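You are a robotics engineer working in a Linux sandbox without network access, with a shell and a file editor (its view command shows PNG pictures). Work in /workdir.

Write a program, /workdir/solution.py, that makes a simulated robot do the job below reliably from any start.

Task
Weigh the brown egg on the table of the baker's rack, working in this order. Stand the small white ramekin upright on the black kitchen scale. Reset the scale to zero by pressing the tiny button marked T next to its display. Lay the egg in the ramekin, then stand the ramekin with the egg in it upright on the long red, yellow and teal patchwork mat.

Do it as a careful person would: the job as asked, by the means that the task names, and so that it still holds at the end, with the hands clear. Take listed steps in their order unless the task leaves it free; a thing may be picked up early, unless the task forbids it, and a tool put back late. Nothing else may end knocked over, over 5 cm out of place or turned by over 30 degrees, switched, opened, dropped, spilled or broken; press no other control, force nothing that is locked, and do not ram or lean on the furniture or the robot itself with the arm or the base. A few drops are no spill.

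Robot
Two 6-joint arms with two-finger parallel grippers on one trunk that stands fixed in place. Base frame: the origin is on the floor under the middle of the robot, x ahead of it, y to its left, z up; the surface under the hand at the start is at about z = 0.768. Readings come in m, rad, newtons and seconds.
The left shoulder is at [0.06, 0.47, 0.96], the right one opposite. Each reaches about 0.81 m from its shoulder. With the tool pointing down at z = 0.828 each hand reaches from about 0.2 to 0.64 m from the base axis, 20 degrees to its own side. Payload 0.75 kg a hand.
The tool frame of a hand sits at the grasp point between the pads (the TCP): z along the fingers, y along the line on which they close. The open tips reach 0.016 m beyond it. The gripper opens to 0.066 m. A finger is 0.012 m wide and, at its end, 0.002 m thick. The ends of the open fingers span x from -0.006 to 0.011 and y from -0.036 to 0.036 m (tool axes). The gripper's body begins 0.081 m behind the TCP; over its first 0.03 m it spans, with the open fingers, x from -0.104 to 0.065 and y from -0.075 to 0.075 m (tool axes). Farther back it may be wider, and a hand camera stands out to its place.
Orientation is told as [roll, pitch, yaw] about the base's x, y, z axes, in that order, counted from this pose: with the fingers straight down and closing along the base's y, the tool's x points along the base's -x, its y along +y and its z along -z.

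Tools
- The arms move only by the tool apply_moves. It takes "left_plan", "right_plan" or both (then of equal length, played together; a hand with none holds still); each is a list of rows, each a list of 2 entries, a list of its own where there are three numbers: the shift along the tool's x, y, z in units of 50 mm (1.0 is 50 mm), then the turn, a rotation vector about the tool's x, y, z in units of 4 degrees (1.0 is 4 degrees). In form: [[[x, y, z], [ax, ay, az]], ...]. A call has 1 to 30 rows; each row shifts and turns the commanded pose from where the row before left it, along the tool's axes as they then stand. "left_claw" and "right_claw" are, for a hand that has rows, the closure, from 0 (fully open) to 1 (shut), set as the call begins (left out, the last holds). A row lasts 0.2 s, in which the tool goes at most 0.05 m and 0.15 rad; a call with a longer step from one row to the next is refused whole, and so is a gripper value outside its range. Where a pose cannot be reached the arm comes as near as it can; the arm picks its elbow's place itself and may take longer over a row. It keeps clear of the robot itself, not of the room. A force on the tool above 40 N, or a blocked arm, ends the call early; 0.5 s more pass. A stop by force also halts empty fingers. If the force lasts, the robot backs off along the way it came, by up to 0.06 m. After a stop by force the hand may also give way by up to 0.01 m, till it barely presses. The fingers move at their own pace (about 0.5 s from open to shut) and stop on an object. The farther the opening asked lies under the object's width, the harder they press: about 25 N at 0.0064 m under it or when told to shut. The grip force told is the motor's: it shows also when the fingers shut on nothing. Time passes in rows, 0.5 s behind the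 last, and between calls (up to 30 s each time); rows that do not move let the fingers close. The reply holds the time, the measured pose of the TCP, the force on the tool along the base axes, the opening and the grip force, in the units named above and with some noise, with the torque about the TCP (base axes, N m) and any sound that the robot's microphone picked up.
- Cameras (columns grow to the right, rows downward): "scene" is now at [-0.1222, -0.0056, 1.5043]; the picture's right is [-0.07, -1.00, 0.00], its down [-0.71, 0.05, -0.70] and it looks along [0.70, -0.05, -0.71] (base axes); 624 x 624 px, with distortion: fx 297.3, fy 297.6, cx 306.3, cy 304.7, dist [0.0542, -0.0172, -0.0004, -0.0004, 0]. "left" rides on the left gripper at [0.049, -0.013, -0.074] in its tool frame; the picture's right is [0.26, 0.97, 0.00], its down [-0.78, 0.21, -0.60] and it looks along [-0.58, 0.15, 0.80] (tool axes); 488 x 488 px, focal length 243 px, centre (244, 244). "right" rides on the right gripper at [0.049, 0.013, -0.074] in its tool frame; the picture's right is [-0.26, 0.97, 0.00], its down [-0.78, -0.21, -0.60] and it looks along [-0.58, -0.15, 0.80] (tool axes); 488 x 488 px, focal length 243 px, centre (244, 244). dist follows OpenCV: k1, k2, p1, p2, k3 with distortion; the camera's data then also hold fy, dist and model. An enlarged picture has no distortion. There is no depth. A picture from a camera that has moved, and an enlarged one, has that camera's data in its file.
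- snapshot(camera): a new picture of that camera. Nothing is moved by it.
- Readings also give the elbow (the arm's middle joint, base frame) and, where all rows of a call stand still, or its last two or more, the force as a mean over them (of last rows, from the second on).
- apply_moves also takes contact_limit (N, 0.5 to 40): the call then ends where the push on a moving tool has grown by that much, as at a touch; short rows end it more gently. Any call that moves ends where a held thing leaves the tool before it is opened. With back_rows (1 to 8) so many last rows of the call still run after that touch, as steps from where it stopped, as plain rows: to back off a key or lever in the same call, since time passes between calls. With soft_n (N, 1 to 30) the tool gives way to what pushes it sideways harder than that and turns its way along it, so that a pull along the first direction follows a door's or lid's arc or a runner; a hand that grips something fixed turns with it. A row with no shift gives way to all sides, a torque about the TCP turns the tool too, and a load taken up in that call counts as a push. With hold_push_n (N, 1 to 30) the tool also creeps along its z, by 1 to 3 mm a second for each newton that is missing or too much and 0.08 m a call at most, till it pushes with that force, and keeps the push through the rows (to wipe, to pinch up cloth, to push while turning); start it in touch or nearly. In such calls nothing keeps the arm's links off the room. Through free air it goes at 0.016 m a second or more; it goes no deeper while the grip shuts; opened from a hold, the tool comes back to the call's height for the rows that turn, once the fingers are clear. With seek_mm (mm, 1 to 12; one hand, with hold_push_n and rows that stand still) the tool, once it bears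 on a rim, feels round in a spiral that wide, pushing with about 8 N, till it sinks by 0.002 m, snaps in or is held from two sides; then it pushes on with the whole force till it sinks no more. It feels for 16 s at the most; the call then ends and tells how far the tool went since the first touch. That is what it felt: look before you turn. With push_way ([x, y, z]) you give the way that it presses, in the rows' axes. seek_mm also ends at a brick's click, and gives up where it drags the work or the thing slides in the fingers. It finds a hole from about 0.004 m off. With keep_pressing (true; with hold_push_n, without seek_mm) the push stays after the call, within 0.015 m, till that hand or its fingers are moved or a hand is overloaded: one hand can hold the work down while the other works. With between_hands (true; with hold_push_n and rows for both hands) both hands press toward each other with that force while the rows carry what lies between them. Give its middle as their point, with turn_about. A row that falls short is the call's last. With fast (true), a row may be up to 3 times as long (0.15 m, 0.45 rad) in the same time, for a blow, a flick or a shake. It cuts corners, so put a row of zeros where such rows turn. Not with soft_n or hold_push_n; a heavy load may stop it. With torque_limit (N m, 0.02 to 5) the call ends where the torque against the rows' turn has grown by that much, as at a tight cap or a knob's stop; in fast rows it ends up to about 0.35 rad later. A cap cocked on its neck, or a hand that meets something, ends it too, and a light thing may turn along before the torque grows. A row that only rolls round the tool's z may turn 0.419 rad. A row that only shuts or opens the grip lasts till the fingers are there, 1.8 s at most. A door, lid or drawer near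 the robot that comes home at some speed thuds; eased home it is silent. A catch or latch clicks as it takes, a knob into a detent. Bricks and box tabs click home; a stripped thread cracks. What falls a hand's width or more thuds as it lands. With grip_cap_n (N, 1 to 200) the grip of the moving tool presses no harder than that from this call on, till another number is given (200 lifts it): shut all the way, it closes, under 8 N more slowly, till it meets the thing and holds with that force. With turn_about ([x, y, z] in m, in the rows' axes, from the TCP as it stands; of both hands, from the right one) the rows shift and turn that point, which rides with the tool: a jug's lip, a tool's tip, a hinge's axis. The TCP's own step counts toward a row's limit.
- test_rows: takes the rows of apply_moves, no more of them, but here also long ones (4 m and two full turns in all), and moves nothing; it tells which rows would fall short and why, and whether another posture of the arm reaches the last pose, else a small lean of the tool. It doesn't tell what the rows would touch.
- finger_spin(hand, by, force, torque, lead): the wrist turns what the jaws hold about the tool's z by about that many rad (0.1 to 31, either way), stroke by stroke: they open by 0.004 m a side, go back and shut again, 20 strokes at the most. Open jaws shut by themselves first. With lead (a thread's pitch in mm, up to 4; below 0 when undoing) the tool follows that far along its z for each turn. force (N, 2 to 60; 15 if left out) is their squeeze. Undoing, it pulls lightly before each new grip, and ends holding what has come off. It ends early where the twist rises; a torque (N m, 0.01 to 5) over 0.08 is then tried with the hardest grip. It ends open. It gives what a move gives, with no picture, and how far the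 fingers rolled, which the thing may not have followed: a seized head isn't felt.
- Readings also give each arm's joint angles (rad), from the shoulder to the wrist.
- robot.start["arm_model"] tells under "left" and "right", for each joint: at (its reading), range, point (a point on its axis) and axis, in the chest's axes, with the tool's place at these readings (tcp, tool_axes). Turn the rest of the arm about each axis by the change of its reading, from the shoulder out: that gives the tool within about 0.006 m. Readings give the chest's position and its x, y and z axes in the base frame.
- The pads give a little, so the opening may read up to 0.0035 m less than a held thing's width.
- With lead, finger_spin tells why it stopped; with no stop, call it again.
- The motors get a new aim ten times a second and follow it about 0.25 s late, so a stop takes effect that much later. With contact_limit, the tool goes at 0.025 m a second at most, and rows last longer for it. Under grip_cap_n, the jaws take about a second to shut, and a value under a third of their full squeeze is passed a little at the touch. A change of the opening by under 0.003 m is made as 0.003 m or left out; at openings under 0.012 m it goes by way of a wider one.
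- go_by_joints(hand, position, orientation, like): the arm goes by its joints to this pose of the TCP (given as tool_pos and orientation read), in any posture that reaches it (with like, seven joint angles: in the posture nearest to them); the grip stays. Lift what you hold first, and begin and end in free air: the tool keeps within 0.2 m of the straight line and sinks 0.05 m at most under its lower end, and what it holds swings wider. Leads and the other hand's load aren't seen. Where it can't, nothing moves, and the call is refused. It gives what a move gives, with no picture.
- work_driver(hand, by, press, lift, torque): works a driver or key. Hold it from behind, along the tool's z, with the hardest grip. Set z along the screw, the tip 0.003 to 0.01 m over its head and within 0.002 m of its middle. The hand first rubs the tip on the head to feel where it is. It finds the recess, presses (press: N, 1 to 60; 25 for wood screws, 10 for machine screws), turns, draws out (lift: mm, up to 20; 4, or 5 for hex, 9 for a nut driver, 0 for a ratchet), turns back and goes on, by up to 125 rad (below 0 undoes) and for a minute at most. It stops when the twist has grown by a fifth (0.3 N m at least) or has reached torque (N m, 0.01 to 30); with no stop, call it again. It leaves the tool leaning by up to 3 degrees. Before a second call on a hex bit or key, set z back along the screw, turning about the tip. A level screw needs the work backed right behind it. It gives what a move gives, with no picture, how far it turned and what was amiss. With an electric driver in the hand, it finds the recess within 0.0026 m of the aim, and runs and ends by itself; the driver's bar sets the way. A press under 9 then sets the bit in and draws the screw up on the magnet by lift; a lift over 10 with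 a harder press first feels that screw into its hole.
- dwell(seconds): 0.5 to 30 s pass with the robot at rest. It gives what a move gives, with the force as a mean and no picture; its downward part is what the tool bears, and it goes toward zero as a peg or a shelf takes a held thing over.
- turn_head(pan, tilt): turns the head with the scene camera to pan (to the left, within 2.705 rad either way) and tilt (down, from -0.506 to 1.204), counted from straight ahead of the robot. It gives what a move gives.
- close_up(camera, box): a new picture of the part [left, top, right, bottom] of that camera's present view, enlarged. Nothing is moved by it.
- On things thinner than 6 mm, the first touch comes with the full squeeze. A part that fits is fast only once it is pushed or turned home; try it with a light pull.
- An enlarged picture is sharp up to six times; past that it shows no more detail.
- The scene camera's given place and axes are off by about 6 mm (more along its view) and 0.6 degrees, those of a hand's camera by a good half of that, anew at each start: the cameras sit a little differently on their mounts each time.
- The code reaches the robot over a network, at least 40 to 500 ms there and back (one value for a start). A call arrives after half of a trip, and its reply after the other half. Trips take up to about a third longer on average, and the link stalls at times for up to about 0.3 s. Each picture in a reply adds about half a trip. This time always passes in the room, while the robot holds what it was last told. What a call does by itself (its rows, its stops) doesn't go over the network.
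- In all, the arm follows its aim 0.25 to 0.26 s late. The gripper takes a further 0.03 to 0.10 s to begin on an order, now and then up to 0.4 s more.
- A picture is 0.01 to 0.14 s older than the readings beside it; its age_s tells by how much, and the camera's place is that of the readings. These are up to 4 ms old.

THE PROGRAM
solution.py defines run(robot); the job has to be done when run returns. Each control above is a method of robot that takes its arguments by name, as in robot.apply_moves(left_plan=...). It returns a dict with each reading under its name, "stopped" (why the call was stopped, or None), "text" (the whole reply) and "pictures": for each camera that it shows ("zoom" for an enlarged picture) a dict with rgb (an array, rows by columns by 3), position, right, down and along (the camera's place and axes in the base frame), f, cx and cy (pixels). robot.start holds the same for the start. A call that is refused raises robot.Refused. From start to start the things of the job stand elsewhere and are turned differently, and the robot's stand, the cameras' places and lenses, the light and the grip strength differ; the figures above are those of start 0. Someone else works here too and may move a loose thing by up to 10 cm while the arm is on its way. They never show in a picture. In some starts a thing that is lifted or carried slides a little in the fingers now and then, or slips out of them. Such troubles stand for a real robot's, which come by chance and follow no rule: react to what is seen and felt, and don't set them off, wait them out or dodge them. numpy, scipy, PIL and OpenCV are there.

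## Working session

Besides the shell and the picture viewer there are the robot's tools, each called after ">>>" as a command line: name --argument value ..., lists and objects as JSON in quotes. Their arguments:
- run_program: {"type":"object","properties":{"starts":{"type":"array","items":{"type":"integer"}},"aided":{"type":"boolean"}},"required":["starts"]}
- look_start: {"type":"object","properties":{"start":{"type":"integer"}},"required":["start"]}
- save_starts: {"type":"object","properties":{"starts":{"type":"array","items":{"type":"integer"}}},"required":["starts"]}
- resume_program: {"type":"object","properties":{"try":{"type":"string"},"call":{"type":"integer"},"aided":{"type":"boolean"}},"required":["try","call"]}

Start 0 reads:
time: 0.0
left_tool_pos: [0.3092, 0.1741, 1.0803]
left_orientation: [0.011, 0.007, 0.0]
left_force: [-0.4, 0.7, -0.7]
left_wrist_torque: [-0.05, 0.01, -0.03]
left_gripper_width: 0.066
left_finger_force: 0.0
left_joint angles: [0.871, 0.105, 0.0, 1.372, 0.0, 1.677, 0.871]
left_elbow: [0.1182, 0.4009, 1.2518]
right_tool_pos: [0.3482, -0.0646, 0.9892]
right_orientation: [-0.012, 0.007, 0.002]
right_force: [-0.4, -0.4, -0.1]
right_wrist_torque: [0.0, -0.01, -0.04]
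right_gripper_width: 0.066
right_finger_force: 0.0
right_joint angles: [0.953, 0.518, 0.0, 1.061, 0.0, 1.578, 0.949]
right_elbow: [0.1759, -0.307, 1.1909]
chest position: [-0.0001, -0.0001, 0.96]
chest axes: [[1.0, 0.0, 0.0], [0.0, 1.0, 0.0], [0.0, 0.0, 1.0]]
head pan, tilt: [-0.066, 0.792]
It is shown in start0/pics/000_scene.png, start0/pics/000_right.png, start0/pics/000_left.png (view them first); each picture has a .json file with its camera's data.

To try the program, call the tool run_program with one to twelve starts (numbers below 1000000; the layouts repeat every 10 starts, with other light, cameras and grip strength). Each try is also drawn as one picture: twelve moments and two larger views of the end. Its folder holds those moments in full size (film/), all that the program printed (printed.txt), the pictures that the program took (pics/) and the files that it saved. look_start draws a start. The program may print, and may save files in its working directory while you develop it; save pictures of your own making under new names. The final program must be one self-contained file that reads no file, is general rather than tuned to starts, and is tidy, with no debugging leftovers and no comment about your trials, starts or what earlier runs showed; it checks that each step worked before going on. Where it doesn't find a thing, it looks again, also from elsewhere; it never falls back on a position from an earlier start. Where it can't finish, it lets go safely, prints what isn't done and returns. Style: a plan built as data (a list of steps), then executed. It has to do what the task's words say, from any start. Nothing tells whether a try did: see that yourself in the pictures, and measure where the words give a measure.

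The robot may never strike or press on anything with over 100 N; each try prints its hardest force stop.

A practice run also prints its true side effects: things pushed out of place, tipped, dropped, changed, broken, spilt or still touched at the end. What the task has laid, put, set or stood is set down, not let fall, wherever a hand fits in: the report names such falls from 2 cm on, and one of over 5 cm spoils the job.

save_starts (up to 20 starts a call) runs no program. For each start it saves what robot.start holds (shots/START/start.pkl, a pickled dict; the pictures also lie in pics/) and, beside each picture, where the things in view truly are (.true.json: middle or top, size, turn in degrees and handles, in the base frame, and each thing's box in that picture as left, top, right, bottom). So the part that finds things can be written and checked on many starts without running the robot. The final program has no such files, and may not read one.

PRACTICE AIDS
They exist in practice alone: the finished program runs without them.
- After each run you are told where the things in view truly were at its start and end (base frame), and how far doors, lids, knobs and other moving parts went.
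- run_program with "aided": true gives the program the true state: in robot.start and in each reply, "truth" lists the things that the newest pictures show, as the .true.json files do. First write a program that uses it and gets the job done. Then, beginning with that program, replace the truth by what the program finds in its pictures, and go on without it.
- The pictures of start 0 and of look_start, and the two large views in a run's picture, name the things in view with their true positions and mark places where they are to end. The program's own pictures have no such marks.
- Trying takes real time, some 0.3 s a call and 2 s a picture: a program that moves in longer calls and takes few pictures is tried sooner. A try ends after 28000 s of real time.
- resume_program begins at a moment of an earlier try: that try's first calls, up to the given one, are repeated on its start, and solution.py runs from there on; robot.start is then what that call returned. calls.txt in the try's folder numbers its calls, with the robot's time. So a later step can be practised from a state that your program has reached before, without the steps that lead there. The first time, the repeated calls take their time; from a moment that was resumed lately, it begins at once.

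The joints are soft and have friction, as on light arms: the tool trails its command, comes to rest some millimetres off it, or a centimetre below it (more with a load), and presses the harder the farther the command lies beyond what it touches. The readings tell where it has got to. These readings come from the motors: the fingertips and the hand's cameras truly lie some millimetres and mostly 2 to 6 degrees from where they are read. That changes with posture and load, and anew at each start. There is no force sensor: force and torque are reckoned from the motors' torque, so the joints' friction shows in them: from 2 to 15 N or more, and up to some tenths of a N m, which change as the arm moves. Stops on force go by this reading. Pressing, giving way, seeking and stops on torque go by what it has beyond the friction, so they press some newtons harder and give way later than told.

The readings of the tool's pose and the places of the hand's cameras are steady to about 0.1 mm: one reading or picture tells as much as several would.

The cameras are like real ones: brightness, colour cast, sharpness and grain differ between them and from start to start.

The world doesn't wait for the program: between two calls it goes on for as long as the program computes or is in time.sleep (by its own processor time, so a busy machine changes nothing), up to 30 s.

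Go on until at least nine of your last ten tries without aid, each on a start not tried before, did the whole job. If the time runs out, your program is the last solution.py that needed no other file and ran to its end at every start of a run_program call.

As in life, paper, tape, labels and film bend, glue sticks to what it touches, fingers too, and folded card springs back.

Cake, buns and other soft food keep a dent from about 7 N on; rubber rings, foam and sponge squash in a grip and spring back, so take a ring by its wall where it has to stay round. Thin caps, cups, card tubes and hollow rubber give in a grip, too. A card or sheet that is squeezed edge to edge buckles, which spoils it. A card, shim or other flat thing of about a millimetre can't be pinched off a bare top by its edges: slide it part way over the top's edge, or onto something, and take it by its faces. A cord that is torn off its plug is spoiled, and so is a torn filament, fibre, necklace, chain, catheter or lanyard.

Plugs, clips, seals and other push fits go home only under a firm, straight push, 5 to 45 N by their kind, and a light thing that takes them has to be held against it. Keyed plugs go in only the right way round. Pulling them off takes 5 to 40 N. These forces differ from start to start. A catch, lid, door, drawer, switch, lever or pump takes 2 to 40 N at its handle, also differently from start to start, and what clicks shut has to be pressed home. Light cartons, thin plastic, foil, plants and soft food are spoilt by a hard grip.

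```bash
cd /workdir; ls -laR . | head -50; cat start0/pics/*.json; nproc; free -g; python3 -c "import cv2, numpy, scipy; print(cv2.__version__, numpy.__version__, scipy.__version__)"
```

```text
.:
total 16
drwxr-xr-x  4 agent agent 4096 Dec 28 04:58 .
drwxr-xr-x 22 root  root  4096 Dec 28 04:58 ..
drwxr-xr-x  2 agent agent 4096 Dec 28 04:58 pics
drwxr-xr-x  3 agent agent 4096 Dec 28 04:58 start0

./pics:
total 8
drwxr-xr-x 2 agent agent 4096 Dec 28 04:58 .
drwxr-xr-x 4 agent agent 4096 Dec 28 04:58 ..

./start0:
total 12
drwxr-xr-x 3 agent agent 4096 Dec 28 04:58 .
drwxr-xr-x 4 agent agent 4096 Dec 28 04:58 ..
drwxr-xr-x 2 agent agent 4096 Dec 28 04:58 pics

./start0/pics:
total 1440
drwxr-xr-x 2 agent agent   4096 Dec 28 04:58 .
drwxr-xr-x 3 agent agent   4096 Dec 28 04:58 ..
-rw-r--r-- 1 agent agent    198 Jan  1  1970 000_left.json
-rw-r--r-- 1 agent agent 393450 Jan  1  1970 000_left.png
-rw-r--r-- 1 agent agent    198 Jan  1  1970 000_right.json
-rw-r--r-- 1 agent agent 372660 Jan  1  1970 000_right.png
-rw-r--r-- 1 agent agent    279 Jan  1  1970 000_scene.json
-rw-r--r-- 1 agent agent 681022 Jan  1  1970 000_scene.png
{"position": [0.2619, 0.1614, 1.1552], "right": [-0.2536, 0.9673, 0.0108], "down": [0.7795, 0.1977, 0.5944], "along": [0.5728, 0.1592, -0.8041], "f": 243.3, "cx": 244.0, "cy": 244.0, "age_s": 0.039}{"position": [0.3, -0.0497, 1.0646], "right": [0.2556, 0.9666, -0.0138], "down": [0.7799, -0.1977, 0.5939], "along": [0.5714, -0.1626, -0.8044], "f": 243.3, "cx": 244.0, "cy": 244.0, "age_s": 0.024}{"position": [-0.1222, -0.0056, 1.5043], "right": [-0.066, -0.9978, 0.0], "down": [-0.711, 0.0471, -0.7016], "along": [0.7001, -0.0463, -0.7126], "f": 297.3, "cx": 306.3, "cy": 304.7, "fy": 297.6, "dist": [0.0542, -0.0172, -0.0004, -0.0004, 0], "model": "radial",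 "age_s": 0.048}2
               total        used        free      shared  buff/cache   available
Mem:               3           0           3           0           0           3
Swap:              0           0           0
4.12.0 2.3.5 1.16.1
```

View /workdir/start0/pics/000_scene.png

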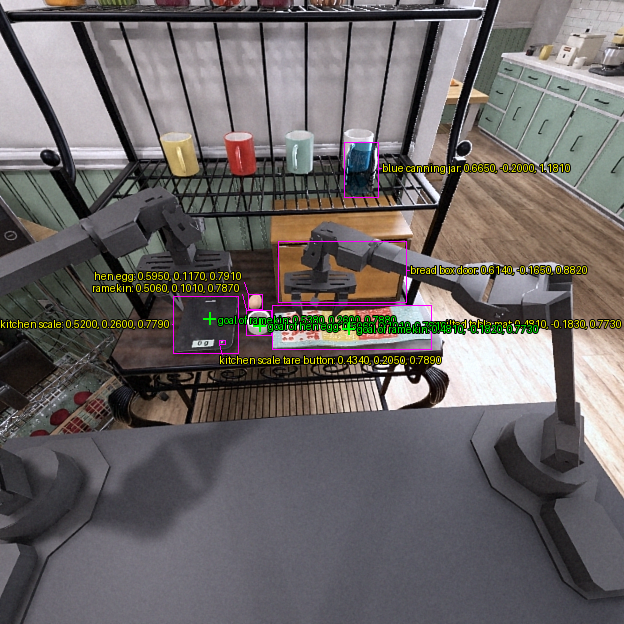

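View /workdir/start0/pics/000_right.png

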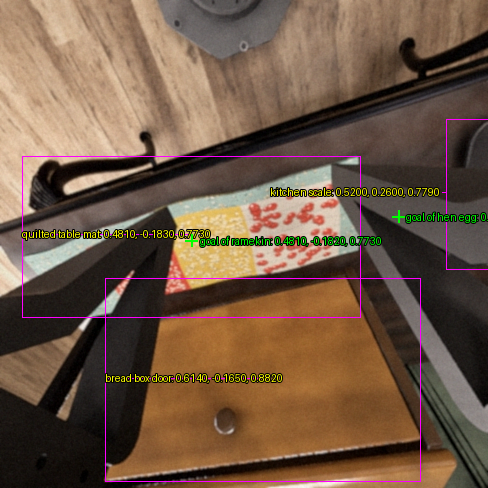

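View /workdir/start0/pics/000_left.png

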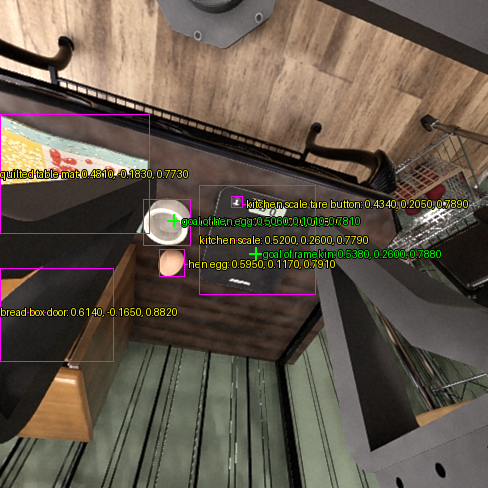

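>>> save_starts --starts '[0,1,2,3,4,5,6,7,8,9,10,11,12,13,14,15,16,17,18,19]'

```text
shots/0: start.pkl, pics/000_scene.true.json, pics/000_right.true.json, pics/000_left.true.json
shots/1: start.pkl, pics/000_scene.true.json, pics/000_right.true.json, pics/000_left.true.json
shots/2: start.pkl, pics/000_scene.true.json, pics/000_right.true.json, pics/000_left.true.json
shots/3: start.pkl, pics/000_scene.true.json, pics/000_right.true.json, pics/000_left.true.json
shots/4: start.pkl, pics/000_scene.true.json, pics/000_right.true.json, pics/000_left.true.json
shots/5: start.pkl, pics/000_scene.true.json, pics/000_right.true.json, pics/000_left.true.json
shots/6: start.pkl, pics/000_scene.true.json, pics/000_right.true.json, pics/000_left.true.json
shots/7: start.pkl, pics/000_scene.true.json, pics/000_right.true.json, pics/000_left.true.json
shots/8: start.pkl, pics/000_scene.true.json, pics/000_right.true.json, pics/000_left.true.json
shots/9: start.pkl, pics/000_scene.true.json, pics/000_right.true.json, pics/000_left.true.json
shots/10: start.pkl, pics/000_scene.true.json, pics/000_right.true.json, pics/000_left.true.json
shots/11: start.pkl, pics/000_scene.true.json, pics/000_right.true.json, pics/000_left.true.json
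shots/12: start.pkl, pics/000_scene.true.json, pics/000_right.true.json, pics/000_left.true.json
shots/13: start.pkl, pics/000_scene.true.json, pics/000_right.true.json, pics/000_left.true.json
shots/14: start.pkl, pics/000_scene.true.json, pics/000_right.true.json, pics/000_left.true.json
shots/15: start.pkl, pics/000_scene.true.json, pics/000_right.true.json, pics/000_left.true.json
shots/16: start.pkl, pics/000_scene.true.json, pics/000_right.true.json, pics/000_left.true.json
shots/17: start.pkl, pics/000_scene.true.json, pics/000_right.true.json, pics/000_left.true.json
shots/18: start.pkl, pics/000_scene.true.json, pics/000_right.true.json, pics/000_left.true.json
shots/19: start.pkl, pics/000_scene.true.json, pics/000_right.true.json, pics/000_left.true.json
```

```bash
cd /workdir; ls shots/0 shots/0/pics; for c in scene left right; do cat shots/0/pics/000_$c.true.json; echo; done; python3 -c "
import pickle
s=pickle.load(open('shots/0/start.pkl','rb'))
for k,v in s.items():
    if k=='pictures':
        for c,p in v.items(): print(c,{a:(b if a!='rgb' else b.shape) for a,b in p.items()})
    else: print(k,repr(v))
"
```

```text
shots/0:
pics
start.pkl

shots/0/pics:
000_left.json
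000_left.png
000_left.true.json
000_right.json
000_right.png
000_right.true.json
000_scene.json
000_scene.png
000_scene.true.json
{"time_s": 0.0, "things": [{"name": "ramekin", "centre": [0.506, 0.101, 0.787], "size": [0.072, 0.072, 0.035], "yaw": -1.0, "tilt": 0, "foot_top_z": [0.77, 0.805], "box": [246, 310, 271, 335]}, {"name": "kitchen scale pan", "top": [0.538, 0.26, 0.788], "size": [0.146, 0.14], "yaw": -90.0}, {"name": "kitchen scale tare button", "centre": [0.434, 0.205, 0.789], "handles": [[0.434, 0.205, 0.791]], "moves": "slides", "axis": [0.0, 0.0, -1.0], "now": -0.0, "shut_open": [0.0, 0.002], "box": [219, 340, 225, 344]}, {"name": "hen egg", "centre": [0.595, 0.117, 0.791], "size": [0.056, 0.043, 0.042], "yaw": -16.0, "tilt": 0, "foot_top_z": [0.77, 0.812], "box": [248, 294, 262, 309]}, {"name": "quilted table mat", "centre": [0.481, -0.183, 0.773], "corners": [[0.413, 0.058, 0.773], [0.414, -0.419, 0.773], [0.552, -0.424, 0.773], [0.551, 0.052, 0.773]], "top_z": 0.775, "own_corners": [[0.552, -0.424, 0.773], [0.551, 0.052, 0.773], [0.413, 0.058, 0.773], [0.414, -0.419, 0.773]], "lies_open": 1.0, "box": [272, 305, 431, 349]}, {"name": "bread box door", "centre": [0.614, -0.165, 0.882], "handles": [[0.602, -0.165, 0.948]], "moves": "turns", "axis": [0.0, -1.0, 0.0], "pivot": [0.59, -0.165, 0.788], "now": -0.0, "shut_open": [0.0, 92.0], "box": [278, 241, 406, 302]}, {"name": "kitchen scale", "centre": [0.52, 0.26, 0.779], "size": [0.17, 0.22, 0.018], "yaw": -90.0, "tilt": 0, "foot_top_z": [0.77, 0.788], "box": [173, 296, 238, 353]}, {"name": "blue canning jar", "centre": [0.665, -0.2, 1.181], "size": [0.08, 0.078, 0.11], "yaw": 90.0, "tilt": 0, "foot_top_z": [1.126, 1.236], "box": [344, 142, 378, 197]}]}
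{"time_s": 0.0, "things": [{"name": "ramekin", "centre": [0.506, 0.101, 0.787], "size": [0.072, 0.072, 0.035], "yaw": -1.0, "tilt": 0, "foot_top_z": [0.77, 0.805], "box": [143, 199, 190, 245]}, {"name": "kitchen scale pan", "top": [0.538, 0.26, 0.788], "size": [0.146, 0.14], "yaw": -90.0}, {"name": "kitchen scale tare button", "centre": [0.434, 0.205, 0.789], "handles": [[0.434, 0.205, 0.791]], "moves": "slides", "axis": [0.0, 0.0, -1.0], "now": -0.0, "shut_open": [0.0, 0.002], "box": [231, 196, 242, 207]}, {"name": "hen egg", "centre": [0.595, 0.117, 0.791], "size": [0.056, 0.043, 0.042], "yaw": -16.0, "tilt": 0, "foot_top_z": [0.77, 0.812], "box": [159, 249, 184, 276]}, {"name": "quilted table mat", "centre": [0.481, -0.183, 0.773], "corners": [[0.413, 0.058, 0.773], [0.414, -0.419, 0.773], [0.552, -0.424, 0.773], [0.551, 0.052, 0.773]], "top_z": 0.775, "own_corners": [[0.552, -0.424, 0.773], [0.551, 0.052, 0.773], [0.413, 0.058, 0.773], [0.414, -0.419, 0.773]], "lies_open": 1.0, "box": [0, 114, 149, 233]}, {"name": "bread box door", "centre": [0.614, -0.165, 0.882], "handles": [[0.602, -0.165, 0.948]], "moves": "turns", "axis": [0.0, -1.0, 0.0], "pivot": [0.59, -0.165, 0.788], "now": -0.0, "shut_open": [0.0, 92.0], "box": [0, 268, 113, 361]}, {"name": "kitchen scale", "centre": [0.52, 0.26, 0.779], "size": [0.17, 0.22, 0.018], "yaw": -90.0, "tilt": 0, "foot_top_z": [0.77, 0.788], "box": [199, 185, 315, 294]}, {"name": "blue canning jar", "centre": [0.665, -0.2, 1.181], "size": [0.08, 0.078, 0.11], "yaw": 90.0, "tilt": 0, "foot_top_z": [1.126, 1.236]}]}
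{"time_s": 0.0, "things": [{"name": "ramekin", "centre": [0.506, 0.101, 0.787], "size": [0.072, 0.072, 0.035], "yaw": -1.0, "tilt": 0, "foot_top_z": [0.77, 0.805]}, {"name": "kitchen scale pan", "top": [0.538, 0.26, 0.788], "size": [0.146, 0.14], "yaw": -90.0}, {"name": "kitchen scale tare button", "centre": [0.434, 0.205, 0.789], "handles": [[0.434, 0.205, 0.791]], "moves": "slides", "axis": [0.0, 0.0, -1.0], "now": -0.0, "shut_open": [0.0, 0.002]}, {"name": "hen egg", "centre": [0.595, 0.117, 0.791], "size": [0.056, 0.043, 0.042], "yaw": -16.0, "tilt": 0, "foot_top_z": [0.77, 0.812]}, {"name": "quilted table mat", "centre": [0.481, -0.183, 0.773], "corners": [[0.413, 0.058, 0.773], [0.414, -0.419, 0.773], [0.552, -0.424, 0.773], [0.551, 0.052, 0.773]], "top_z": 0.775, "own_corners": [[0.552, -0.424, 0.773], [0.551, 0.052, 0.773], [0.413, 0.058, 0.773], [0.414, -0.419, 0.773]], "lies_open": 1.0, "box": [22, 156, 360, 317]}, {"name": "bread box door", "centre": [0.614, -0.165, 0.882], "handles": [[0.602, -0.165, 0.948]], "moves": "turns", "axis": [0.0, -1.0, 0.0], "pivot": [0.59, -0.165, 0.788], "now": -0.0, "shut_open": [0.0, 92.0], "box": [105, 278, 420, 481]}, {"name": "kitchen scale", "centre": [0.52, 0.26, 0.779], "size": [0.17, 0.22, 0.018], "yaw": -90.0, "tilt": 0, "foot_top_z": [0.77, 0.788], "box": [446, 119, 488, 269]}, {"name": "blue canning jar", "centre": [0.665, -0.2, 1.181], "size": [0.08, 0.078, 0.11], "yaw": 90.0, "tilt": 0, "foot_top_z": [1.126, 1.236]}]}
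stopped None
text 'time: 0.0\nleft_tool_pos: [0.3092, 0.1741, 1.0803]\nleft_orientation: [0.011, 0.007, 0.0]\nleft_force: [-0.4, 0.7, -0.7]\nleft_wrist_torque: [-0.05, 0.01, -0.03]\nleft_gripper_width: 0.066\nleft_finger_force: 0.0\nleft_joint angles: [0.871, 0.105, 0.0, 1.372, 0.0, 1.677, 0.871]\nleft_elbow: [0.1182, 0.4009, 1.2518]\nright_tool_pos: [0.3482, -0.0646, 0.9892]\nright_orientation: [-0.012, 0.007, 0.002]\nright_force: [-0.4, -0.4, -0.1]\nright_wrist_torque: [0.0, -0.01, -0.04]\nright_gripper_width: 0.066\nright_finger_force: 0.0\nright_joint angles: [0.953, 0.518, 0.0, 1.061, 0.0, 1.578, 0.949]\nright_elbow: [0.1759, -0.307, 1.1909]\nchest position: [-0.0001, -0.0001, 0.96]\nchest axes: [[1.0, 0.0, 0.0], [0.0, 1.0, 0.0], [0.0, 0.0, 1.0]]\nhead pan, tilt: [-0.066, 0.792]'
time 0.0
left_tool_pos [0.3092, 0.1741, 1.0803]
left_orientation [0.011, 0.007, 0.0]
left_force [-0.4, 0.7, -0.7]
left_wrist_torque [-0.05, 0.01, -0.03]
left_gripper_width 0.066
left_finger_force 0.0
left_joint angles [0.871, 0.105, 0.0, 1.372, 0.0, 1.677, 0.871]
left_elbow [0.1182, 0.4009, 1.2518]
right_tool_pos [0.3482, -0.0646, 0.9892]
right_orientation [-0.012, 0.007, 0.002]
right_force [-0.4, -0.4, -0.1]
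right_wrist_torque [0.0, -0.01, -0.04]
right_gripper_width 0.066
right_finger_force 0.0
right_joint angles [0.953, 0.518, 0.0, 1.061, 0.0, 1.578, 0.949]
right_elbow [0.1759, -0.307, 1.1909]
chest position [-0.0001, -0.0001, 0.96]
chest axes [[1.0, 0.0, 0.0], [0.0, 1.0, 0.0], [0.0, 0.0, 1.0]]
head pan, tilt [-0.066, 0.792]
scene {'position': array([-0.1222, -0.0056,  1.5043]), 'right': array([-0.066 , -0.9978,  0.    ]), 'down': array([-0.711 ,  0.0471, -0.7016]), 'along': array([ 0.7001, -0.0463, -0.7126]), 'f': 297.3, 'cx': 306.3, 'cy': 304.7, 'fy': 297.6, 'dist': array([ 0.0542, -0.0172, -0.0004, -0.0004,  0.    ]), 'model': 'radial', 'age_s': 0.048, 'rgb': (624, 624, 3)}
right {'position': array([ 0.3   , -0.0497,  1.0646]), 'right': array([ 0.2556,  0.9666, -0.0138]), 'down': array([ 0.7799, -0.1977,  0.5939]), 'along': array([ 0.5714, -0.1626, -0.8044]), 'f': 243.3, 'cx': 244.0, 'cy': 244.0, 'age_s': 0.024, 'rgb': (488, 488, 3)}
left {'position': array([0.2619, 0.1614, 1.1552]), 'right': array([-0.2536,  0.9673,  0.0108]), 'down': array([0.7795, 0.1977, 0.5944]), 'along': array([ 0.5728,  0.1592, -0.8041]), 'f': 243.3, 'cx': 244.0, 'cy': 244.0, 'age_s': 0.039, 'rgb': (488, 488, 3)}
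arm_model {'left': {'at': [0.87162, 0.10489, 0.0, 1.37235, -0.0007, 1.67674, 0.87022], 'range': [[-3.05433, 3.05433], [-1.81514, 1.22173], [0.0, 0.0], [0.03491, 3.10669], [-3.05433, 3.05433], [-1.8326, 2.19911], [-3.05433, 3.05433]], 'point': [[0.06, 0.47, -0.048], [0.06, 0.47, 0.0], [0.06, 0.47, 0.0], [0.1183, 0.4006, 0.2921], [0.2465, 0.2482, 0.3108], [0.3105, 0.172, 0.3201], [0.3097, 0.1731, 0.2154]], 'axis': [[0.0, 0.0, -1.0], [0.7654, 0.6435, 0.0], [0.0, 0.0, 0.0], [0.7654, 0.6435, 0.0], [-0.6407, 0.7621, -0.0934], [0.7654, 0.6436, 0.0007], [0.0075, -0.0099, 0.9999]], 'slides': [False, False, False, False, False, False, False], 'tcp': [0.3091, 0.174, 0.1204], 'tool_axes': [[-1.0, 0.0005, 0.0067], [0.0006, 1.0, 0.0099], [-0.0067, 0.0099, -0.9999]]}, 'right': {'at': [0.95295, 0.51749, 0.0, 1.06116, -0.00017, 1.57795, 0.94998], 'range': [[-3.05433, 3.05433], [-1.81514, 1.22173], [0.0, 0.0], [0.03491, 3.10669], [-3.05433, 3.05433], [-1.8326, 2.19911], [-3.05433, 3.05433]], 'point': [[0.06, -0.47, -0.0481], [0.06, -0.47, 0.0], [0.06, -0.47, 0.0], [0.1759, -0.3068, 0.2312], [0.2918, -0.1438, 0.2296], [0.3497, -0.0623, 0.2288], [0.3488, -0.0636, 0.1241]], 'axis': [[0.0, 0.0, 1.0], [-0.8152, 0.5792, 0.0], [0.0, 0.0, 0.0], [-0.8152, 0.5792, 0.0], [0.5792, 0.8151, -0.008], [-0.8152, 0.5792, -0.0002], [-0.0086, -0.0124, -0.9999]], 'slides': [False, False, False, False, False, False, False], 'tcp': [0.3481, -0.0647, 0.0291], 'tool_axes': [[-1.0, -0.0021, 0.0078], [-0.0022, 0.9999, -0.0123], [-0.0078, -0.0124, -0.9999]]}}
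```

```bash
cd /workdir; cat > tab.py <<'E'
import pickle, json
for i in range(20):
    s=pickle.load(open(f'shots/{i}/start.pkl','rb'))
    T={}
    for c in ('scene','left','right'):
        for t in json.load(open(f'shots/{i}/pics/000_{c}.true.json'))['things']: T[t['name']]=t
    print('==',i,s['left_tool_pos'],s['right_tool_pos'],s['head pan, tilt'],s['pictures']['scene']['position'],s['pictures']['scene']['f'],s['pictures']['left']['f'],s['pictures']['scene']['rgb'].shape,s['pictures']['left']['rgb'].shape, s['arm_model']['left']['point'][1], s['chest position'])
    if i<10 or i==10:
      for n,t in T.items():
        print('   ',n,t.get('centre',t.get('top')),t.get('size'),t.get('yaw'),t.get('foot_top_z'),t.get('corners',''))
E
python3 tab.py
python3 -c "
from PIL import Image
for k in range(2):
  W=Image.new('RGB',(624*3,624*2))
  for i in range(5):
    W.paste(Image.open(f'shots/{i+5*k}/pics/000_scene.png'),((i%3)*624,(i//3)*624))
  W.paste(Image.open(f'shots/{10+k}/pics/000_scene.png'),(2*624,624))
  W.save(f'm{k}.png')
"
```

```text
== 0 [0.3092, 0.1741, 1.0803] [0.3482, -0.0646, 0.9892] [-0.066, 0.792] [-0.1222 -0.0056  1.5043] 297.3 243.3 (624, 624, 3) (488, 488, 3) [0.06, 0.47, 0.0] [-0.0001, -0.0001, 0.96]
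    ramekin [0.506, 0.101, 0.787] [0.072, 0.072, 0.035] -1.0 [0.77, 0.805] 
    kitchen scale pan [0.538, 0.26, 0.788] [0.146, 0.14] -90.0 None 
    kitchen scale tare button [0.434, 0.205, 0.789] None None None 
    hen egg [0.595, 0.117, 0.791] [0.056, 0.043, 0.042] -16.0 [0.77, 0.812] 
    quilted table mat [0.481, -0.183, 0.773] None None None [[0.413, 0.058, 0.773], [0.414, -0.419, 0.773], [0.552, -0.424, 0.773], [0.551, 0.052, 0.773]]
    bread box door [0.614, -0.165, 0.882] None None None 
    kitchen scale [0.52, 0.26, 0.779] [0.17, 0.22, 0.018] -90.0 [0.77, 0.788] 
    blue canning jar [0.665, -0.2, 1.181] [0.08, 0.078, 0.11] 90.0 [1.126, 1.236] 
== 1 [0.3298, 0.1298, 1.058] [0.3162, -0.1602, 1.0882] [-0.213, 0.929] [-0.1313 -0.0164  1.4933] 267.9 243.3 (624, 624, 3) (488, 488, 3) [0.06, 0.47, 0.0] [-0.0001, -0.0001, 0.96]
    ramekin [0.36, 0.022, 0.787] [0.072, 0.072, 0.035] 90.0 [0.77, 0.805] 
    kitchen scale pan [0.488, 0.16, 0.788] [0.146, 0.14] -90.0 None 
    kitchen scale tare button [0.384, 0.105, 0.789] None None None 
    hen egg [0.486, -0.009, 0.791] [0.056, 0.043, 0.042] -14.0 [0.77, 0.812] 
    quilted table mat [0.431, -0.283, 0.773] None None None [[0.363, -0.042, 0.773], [0.364, -0.519, 0.773], [0.502, -0.524, 0.773], [0.501, -0.048, 0.773]]
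    kitchen scale [0.47, 0.16, 0.779] [0.17, 0.22, 0.018] -90.0 [0.77, 0.788] 
    bread box door [0.564, -0.265, 0.882] None None None 
    blue canning jar [0.615, -0.3, 1.181] [0.08, 0.078, 0.11] 90.0 [1.126, 1.236] 
== 2 [0.2741, 0.0961, 1.0639] [0.269, -0.107, 1.0766] [-0.262, 0.75] [-0.1227 -0.0226  1.508 ] 264.8 243.3 (624, 624, 3) (488, 488, 3) [0.06, 0.47, 0.0] [0.0003, -0.0002, 0.9599]
    ramekin [0.357, 0.011, 0.787] [0.072, 0.072, 0.035] -163.0 [0.77, 0.805] 
    kitchen scale pan [0.488, 0.16, 0.788] [0.146, 0.14] -90.0 None 
    kitchen scale tare button [0.384, 0.105, 0.789] None None None 
    hen egg [0.494, 0.013, 0.791] [0.056, 0.043, 0.042] -23.0 [0.77, 0.812] 
    quilted table mat [0.431, -0.282, 0.773] None None None [[0.363, -0.042, 0.773], [0.364, -0.519, 0.773], [0.503, -0.524, 0.773], [0.501, -0.047, 0.773]]
    kitchen scale [0.47, 0.16, 0.779] [0.17, 0.22, 0.018] -90.0 [0.77, 0.788] 
    bread box door [0.564, -0.265, 0.882] None None None 
    blue canning jar [0.615, -0.3, 1.181] [0.08, 0.078, 0.11] 90.0 [1.126, 1.236] 
== 3 [0.2927, 0.2001, 1.1044] [0.3466, -0.0708, 0.9897] [-0.192, 0.956] [-0.1328 -0.0144  1.4911] 321.1 243.3 (624, 624, 3) (488, 488, 3) [0.06, 0.47, 0.0] [-0.0001, -0.0, 0.9599]
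    ramekin [0.408, 0.065, 0.787] [0.072, 0.072, 0.035] 20.0 [0.77, 0.805] 
    kitchen scale pan [0.488, 0.21, 0.788] [0.146, 0.14] -90.0 None 
    kitchen scale tare button [0.384, 0.155, 0.789] None None None 
    hen egg [0.568, 0.052, 0.791] [0.056, 0.043, 0.042] -59.0 [0.77, 0.812] 
    quilted table mat [0.431, -0.233, 0.773] None None None [[0.363, 0.008, 0.773], [0.364, -0.469, 0.773], [0.502, -0.474, 0.773], [0.501, 0.002, 0.773]]
    bread box door [0.564, -0.215, 0.882] None None None 
    kitchen scale [0.47, 0.21, 0.779] [0.17, 0.22, 0.018] -90.0 [0.77, 0.788] 
    blue canning jar [0.615, -0.25, 1.181] [0.08, 0.078, 0.11] 90.0 [1.126, 1.236] 
    bread box [0.689, -0.215, 0.884] [0.43, 0.307, 0.229] -90.0 [0.77, 0.999] 
== 4 [0.3482, 0.2314, 1.0247] [0.3292, -0.1297, 1.012] [-0.054, 0.953] [-0.1312 -0.0041  1.4914] 288.5 243.3 (624, 624, 3) (488, 488, 3) [0.06, 0.47, 0.0] [-0.0001, -0.0, 0.9599]
    ramekin [0.471, 0.06, 0.787] [0.072, 0.072, 0.035] 23.0 [0.77, 0.805] 
    kitchen scale pan [0.538, 0.21, 0.788] [0.146, 0.14] -90.0 None 
    kitchen scale tare button [0.434, 0.155, 0.789] None None None 
    hen egg [0.601, 0.046, 0.791] [0.056, 0.043, 0.042] -169.0 [0.77, 0.812] 
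    quilted table mat [0.481, -0.233, 0.773] None None None [[0.413, 0.008, 0.773], [0.414, -0.469, 0.773], [0.552, -0.474, 0.773], [0.551, 0.002, 0.773]]
    kitchen scale [0.52, 0.21, 0.779] [0.17, 0.22, 0.018] -90.0 [0.77, 0.788] 
    bread box door [0.614, -0.215, 0.882] None None None 
    blue canning jar [0.665, -0.25, 1.181] [0.08, 0.078, 0.11] 90.0 [1.126, 1.236] 
== 5 [0.336, 0.1128, 1.0435] [0.318, -0.1568, 1.0456] [-0.182, 0.902] [-0.1292 -0.0143  1.4954] 300.2 243.3 (624, 624, 3) (488, 488, 3) [0.06, 0.47, 0.0] [0.0, -0.0002, 0.9599]
    ramekin [0.358, 0.011, 0.787] [0.072, 0.072, 0.035] -65.0 [0.77, 0.805] 
    kitchen scale pan [0.438, 0.16, 0.788] [0.146, 0.14] -90.0 None 
    kitchen scale tare button [0.334, 0.105, 0.789] None None None 
    hen egg [0.6, 0.011, 0.791] [0.056, 0.043, 0.042] -33.0 [0.77, 0.812] 
    quilted table mat [0.381, -0.283, 0.773] None None None [[0.313, -0.042, 0.773], [0.314, -0.519, 0.773], [0.452, -0.524, 0.773], [0.451, -0.048, 0.773]]
    kitchen scale [0.42, 0.16, 0.779] [0.17, 0.22, 0.018] -90.0 [0.77, 0.788] 
    bread box door [0.514, -0.265, 0.882] None None None 
    blue canning jar [0.565, -0.3, 1.181] [0.08, 0.078, 0.11] 90.0 [1.126, 1.236] 
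    mug [0.704, -0.311, 1.172] [0.119, 0.08, 0.092] 150.0 [1.126, 1.218] 
    bread box [0.639, -0.265, 0.884] [0.43, 0.307, 0.229] -90.0 [0.77, 0.999] 
== 6 [0.3289, 0.1311, 1.0251] [0.3816, -0.1711, 0.9911] [-0.187, 0.96] [-0.1328 -0.0141  1.4908] 305.0 243.3 (624, 624, 3) (488, 488, 3) [0.06, 0.47, 0.0] [-0.0002, -0.0001, 0.9601]
    ramekin [0.38, 0.01, 0.787] [0.072, 0.072, 0.035] 90.0 [0.77, 0.805] 
    kitchen scale pan [0.488, 0.16, 0.788] [0.146, 0.14] -90.0 None 
    kitchen scale tare button [0.384, 0.105, 0.789] None None None 
    hen egg [0.653, 0.009, 0.791] [0.056, 0.043, 0.042] -153.0 [0.77, 0.812] 
    quilted table mat [0.431, -0.283, 0.773] None None None [[0.363, -0.042, 0.773], [0.364, -0.519, 0.773], [0.502, -0.524, 0.773], [0.501, -0.048, 0.773]]
    bread box door [0.564, -0.265, 0.882] None None None 
    kitchen scale [0.47, 0.16, 0.779] [0.17, 0.22, 0.018] -90.0 [0.77, 0.788] 
    blue canning jar [0.615, -0.3, 1.181] [0.08, 0.078, 0.11] 90.0 [1.126, 1.236] 
    bread box [0.689, -0.265, 0.884] [0.43, 0.307, 0.229] -90.0 [0.77, 0.999] 
    mug [0.754, -0.311, 1.172] [0.119, 0.08, 0.092] 150.0 [1.126, 1.218] 
== 7 [0.3977, 0.306, 1.0453] [0.3431, -0.0851, 0.9902] [0.012, 0.766] [-1.2070e-01  1.0000e-03  1.5065e+00] 266.0 243.3 (624, 624, 3) (488, 488, 3) [0.06, 0.47, 0.0] [0.0, 0.0001, 0.96]
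    ramekin [0.363, 0.118, 0.787] [0.072, 0.072, 0.035] -2.0 [0.77, 0.805] 
    kitchen scale pan [0.488, 0.26, 0.788] [0.146, 0.14] -90.0 None 
    kitchen scale tare button [0.384, 0.205, 0.789] None None None 
    hen egg [0.463, 0.119, 0.791] [0.056, 0.043, 0.042] -36.0 [0.77, 0.812] 
    quilted table mat [0.431, -0.183, 0.773] None None None [[0.363, 0.058, 0.773], [0.364, -0.419, 0.773], [0.502, -0.424, 0.773], [0.501, 0.052, 0.773]]
    bread box door [0.564, -0.165, 0.882] None None None 
    kitchen scale [0.47, 0.26, 0.779] [0.17, 0.22, 0.018] -90.0 [0.77, 0.788] 
    blue canning jar [0.615, -0.2, 1.181] [0.08, 0.078, 0.11] 90.0 [1.126, 1.236] 
    mug [0.751, 0.12, 1.172] [0.119, 0.08, 0.092] 180.0 [1.126, 1.218] 
    bread box [0.689, -0.165, 0.884] [0.43, 0.307, 0.229] -90.0 [0.77, 0.999] 
    microwave timer dial [0.513, 0.686, 1.15] None None None 
== 8 [0.3209, 0.1506, 1.0331] [0.3336, -0.1193, 0.9904] [-0.262, 0.902] [-0.1306 -0.0204  1.4953] 265.8 243.3 (624, 624, 3) (488, 488, 3) [0.06, 0.47, 0.0] [0.0001, 0.0002, 0.9601]
    ramekin [0.461, 0.071, 0.787] [0.072, 0.072, 0.035] 180.0 [0.77, 0.805] 
    kitchen scale pan [0.538, 0.21, 0.788] [0.146, 0.14] -90.0 None 
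    kitchen scale tare button [0.434, 0.155, 0.789] None None None 
    hen egg [0.622, 0.076, 0.791] [0.056, 0.043, 0.042] 8.0 [0.77, 0.812] 
    quilted table mat [0.481, -0.232, 0.773] None None None [[0.413, 0.008, 0.773], [0.414, -0.469, 0.773], [0.553, -0.474, 0.773], [0.551, 0.003, 0.773]]
    kitchen scale [0.52, 0.21, 0.779] [0.17, 0.22, 0.018] -90.0 [0.77, 0.788] 
    bread box door [0.614, -0.215, 0.882] None None None 
    blue canning jar [0.665, -0.25, 1.181] [0.08, 0.078, 0.11] 90.0 [1.126, 1.236] 
== 9 [0.3724, 0.1911, 1.0129] [0.3381, -0.1046, 0.9901] [-0.218, 0.813] [-0.1249 -0.0182  1.5025] 281.7 243.3 (624, 624, 3) (488, 488, 3) [0.06, 0.47, 0.0] [-0.0001, 0.0, 0.9601]
    ramekin [0.413, 0.073, 0.787] [0.072, 0.072, 0.035] 7.0 [0.77, 0.805] 
    kitchen scale pan [0.538, 0.21, 0.788] [0.146, 0.14] -90.0 None 
    kitchen scale tare button [0.434, 0.155, 0.789] None None None 
    hen egg [0.69, 0.09, 0.791] [0.056, 0.043, 0.042] -98.0 [0.77, 0.812] 
    quilted table mat [0.481, -0.233, 0.773] None None None [[0.413, 0.008, 0.773], [0.414, -0.469, 0.773], [0.552, -0.474, 0.773], [0.551, 0.002, 0.773]]
    kitchen scale [0.52, 0.21, 0.779] [0.17, 0.22, 0.018] -90.0 [0.77, 0.788] 
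    bread box door [0.614, -0.215, 0.882] None None None 
    blue canning jar [0.665, -0.25, 1.181] [0.08, 0.078, 0.11] 90.0 [1.126, 1.236] 
== 10 [0.3363, 0.249, 1.1129] [0.3476, -0.0679, 0.9896] [-0.082, 0.771] [-0.1212 -0.0071  1.5061] 282.5 243.3 (624, 624, 3) (488, 488, 3) [0.06, 0.47, 0.0] [-0.0, 0.0, 0.9601]
    ramekin [0.506, 0.101, 0.787] [0.072, 0.072, 0.035] -1.0 [0.77, 0.805] 
    kitchen scale pan [0.538, 0.26, 0.788] [0.146, 0.14] -90.0 None 
    kitchen scale tare button [0.434, 0.205, 0.789] None None None 
    hen egg [0.595, 0.117, 0.791] [0.056, 0.043, 0.042] -16.0 [0.77, 0.812] 
    quilted table mat [0.481, -0.183, 0.773] None None None [[0.413, 0.058, 0.773], [0.414, -0.419, 0.773], [0.552, -0.424, 0.773], [0.551, 0.052, 0.773]]
    bread box door [0.614, -0.165, 0.882] None None None 
    kitchen scale [0.52, 0.26, 0.779] [0.17, 0.22, 0.018] -90.0 [0.77, 0.788] 
    blue canning jar [0.665, -0.2, 1.181] [0.08, 0.078, 0.11] 90.0 [1.126, 1.236] 
== 11 [0.3267, 0.1366, 0.9905] [0.3198, -0.1533, 1.0271] [-0.302, 0.99] [-0.1369 -0.0219  1.4886] 252.7 243.3 (624, 624, 3) (488, 488, 3) [0.06, 0.47, 0.0] [0.0, -0.0001, 0.9601]
== 12 [0.3292, 0.1306, 0.9909] [0.3208, -0.1485, 1.0129] [-0.157, 0.749] [-0.1209 -0.0137  1.508 ] 287.4 243.3 (624, 624, 3) (488, 488, 3) [0.06, 0.47, 0.0] [0.0, 0.0001, 0.9601]
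== 13 [0.293, 0.2, 1.1207] [0.3302, -0.1262, 0.9909] [-0.166, 0.913] [-0.1297 -0.0129  1.4944] 310.7 243.3 (624, 624, 3) (488, 488, 3) [0.06, 0.47, 0.0] [-0.0, -0.0001, 0.9601]
== 14 [0.2933, 0.1987, 1.099] [0.2765, -0.0876, 1.0764] [-0.234, 0.935] [-0.1321 -0.0179  1.4926] 252.7 243.3 (624, 624, 3) (488, 488, 3) [0.06, 0.47, 0.0] [0.0001, -0.0002, 0.9598]
== 15 [0.2678, 0.1121, 1.0637] [0.3213, -0.149, 1.0319] [-0.204, 0.981] [-0.1345 -0.015   1.4892] 291.0 243.3 (624, 624, 3) (488, 488, 3) [0.06, 0.47, 0.0] [0.0, 0.0001, 0.9602]
== 16 [0.3308, 0.1255, 0.9909] [0.3153, -0.1618, 1.0641] [-0.232, 0.965] [-0.1339 -0.0173  1.4904] 320.2 243.3 (624, 624, 3) (488, 488, 3) [0.06, 0.47, 0.0] [0.0, 0.0, 0.9602]
== 17 [0.3429, 0.2404, 1.0807] [0.3528, -0.0259, 0.9892] [-0.134, 0.867] [-0.1267 -0.011   1.498 ] 264.4 243.3 (624, 624, 3) (488, 488, 3) [0.06, 0.47, 0.0] [-0.0001, 0.0001, 0.96]
== 18 [0.4434, 0.3041, 1.0143] [0.3422, -0.0894, 0.9896] [-0.176, 0.876] [-0.1278 -0.0142  1.4973] 285.0 243.3 (624, 624, 3) (488, 488, 3) [0.06, 0.47, 0.0] [0.0002, 0.0001, 0.9599]
== 19 [0.3456, 0.2359, 1.0345] [0.3447, -0.0793, 0.989] [-0.25, 0.873] [-0.1288 -0.02    1.4976] 260.7 243.3 (624, 624, 3) (488, 488, 3) [0.06, 0.47, 0.0] [-0.0001, 0.0, 0.96]
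```

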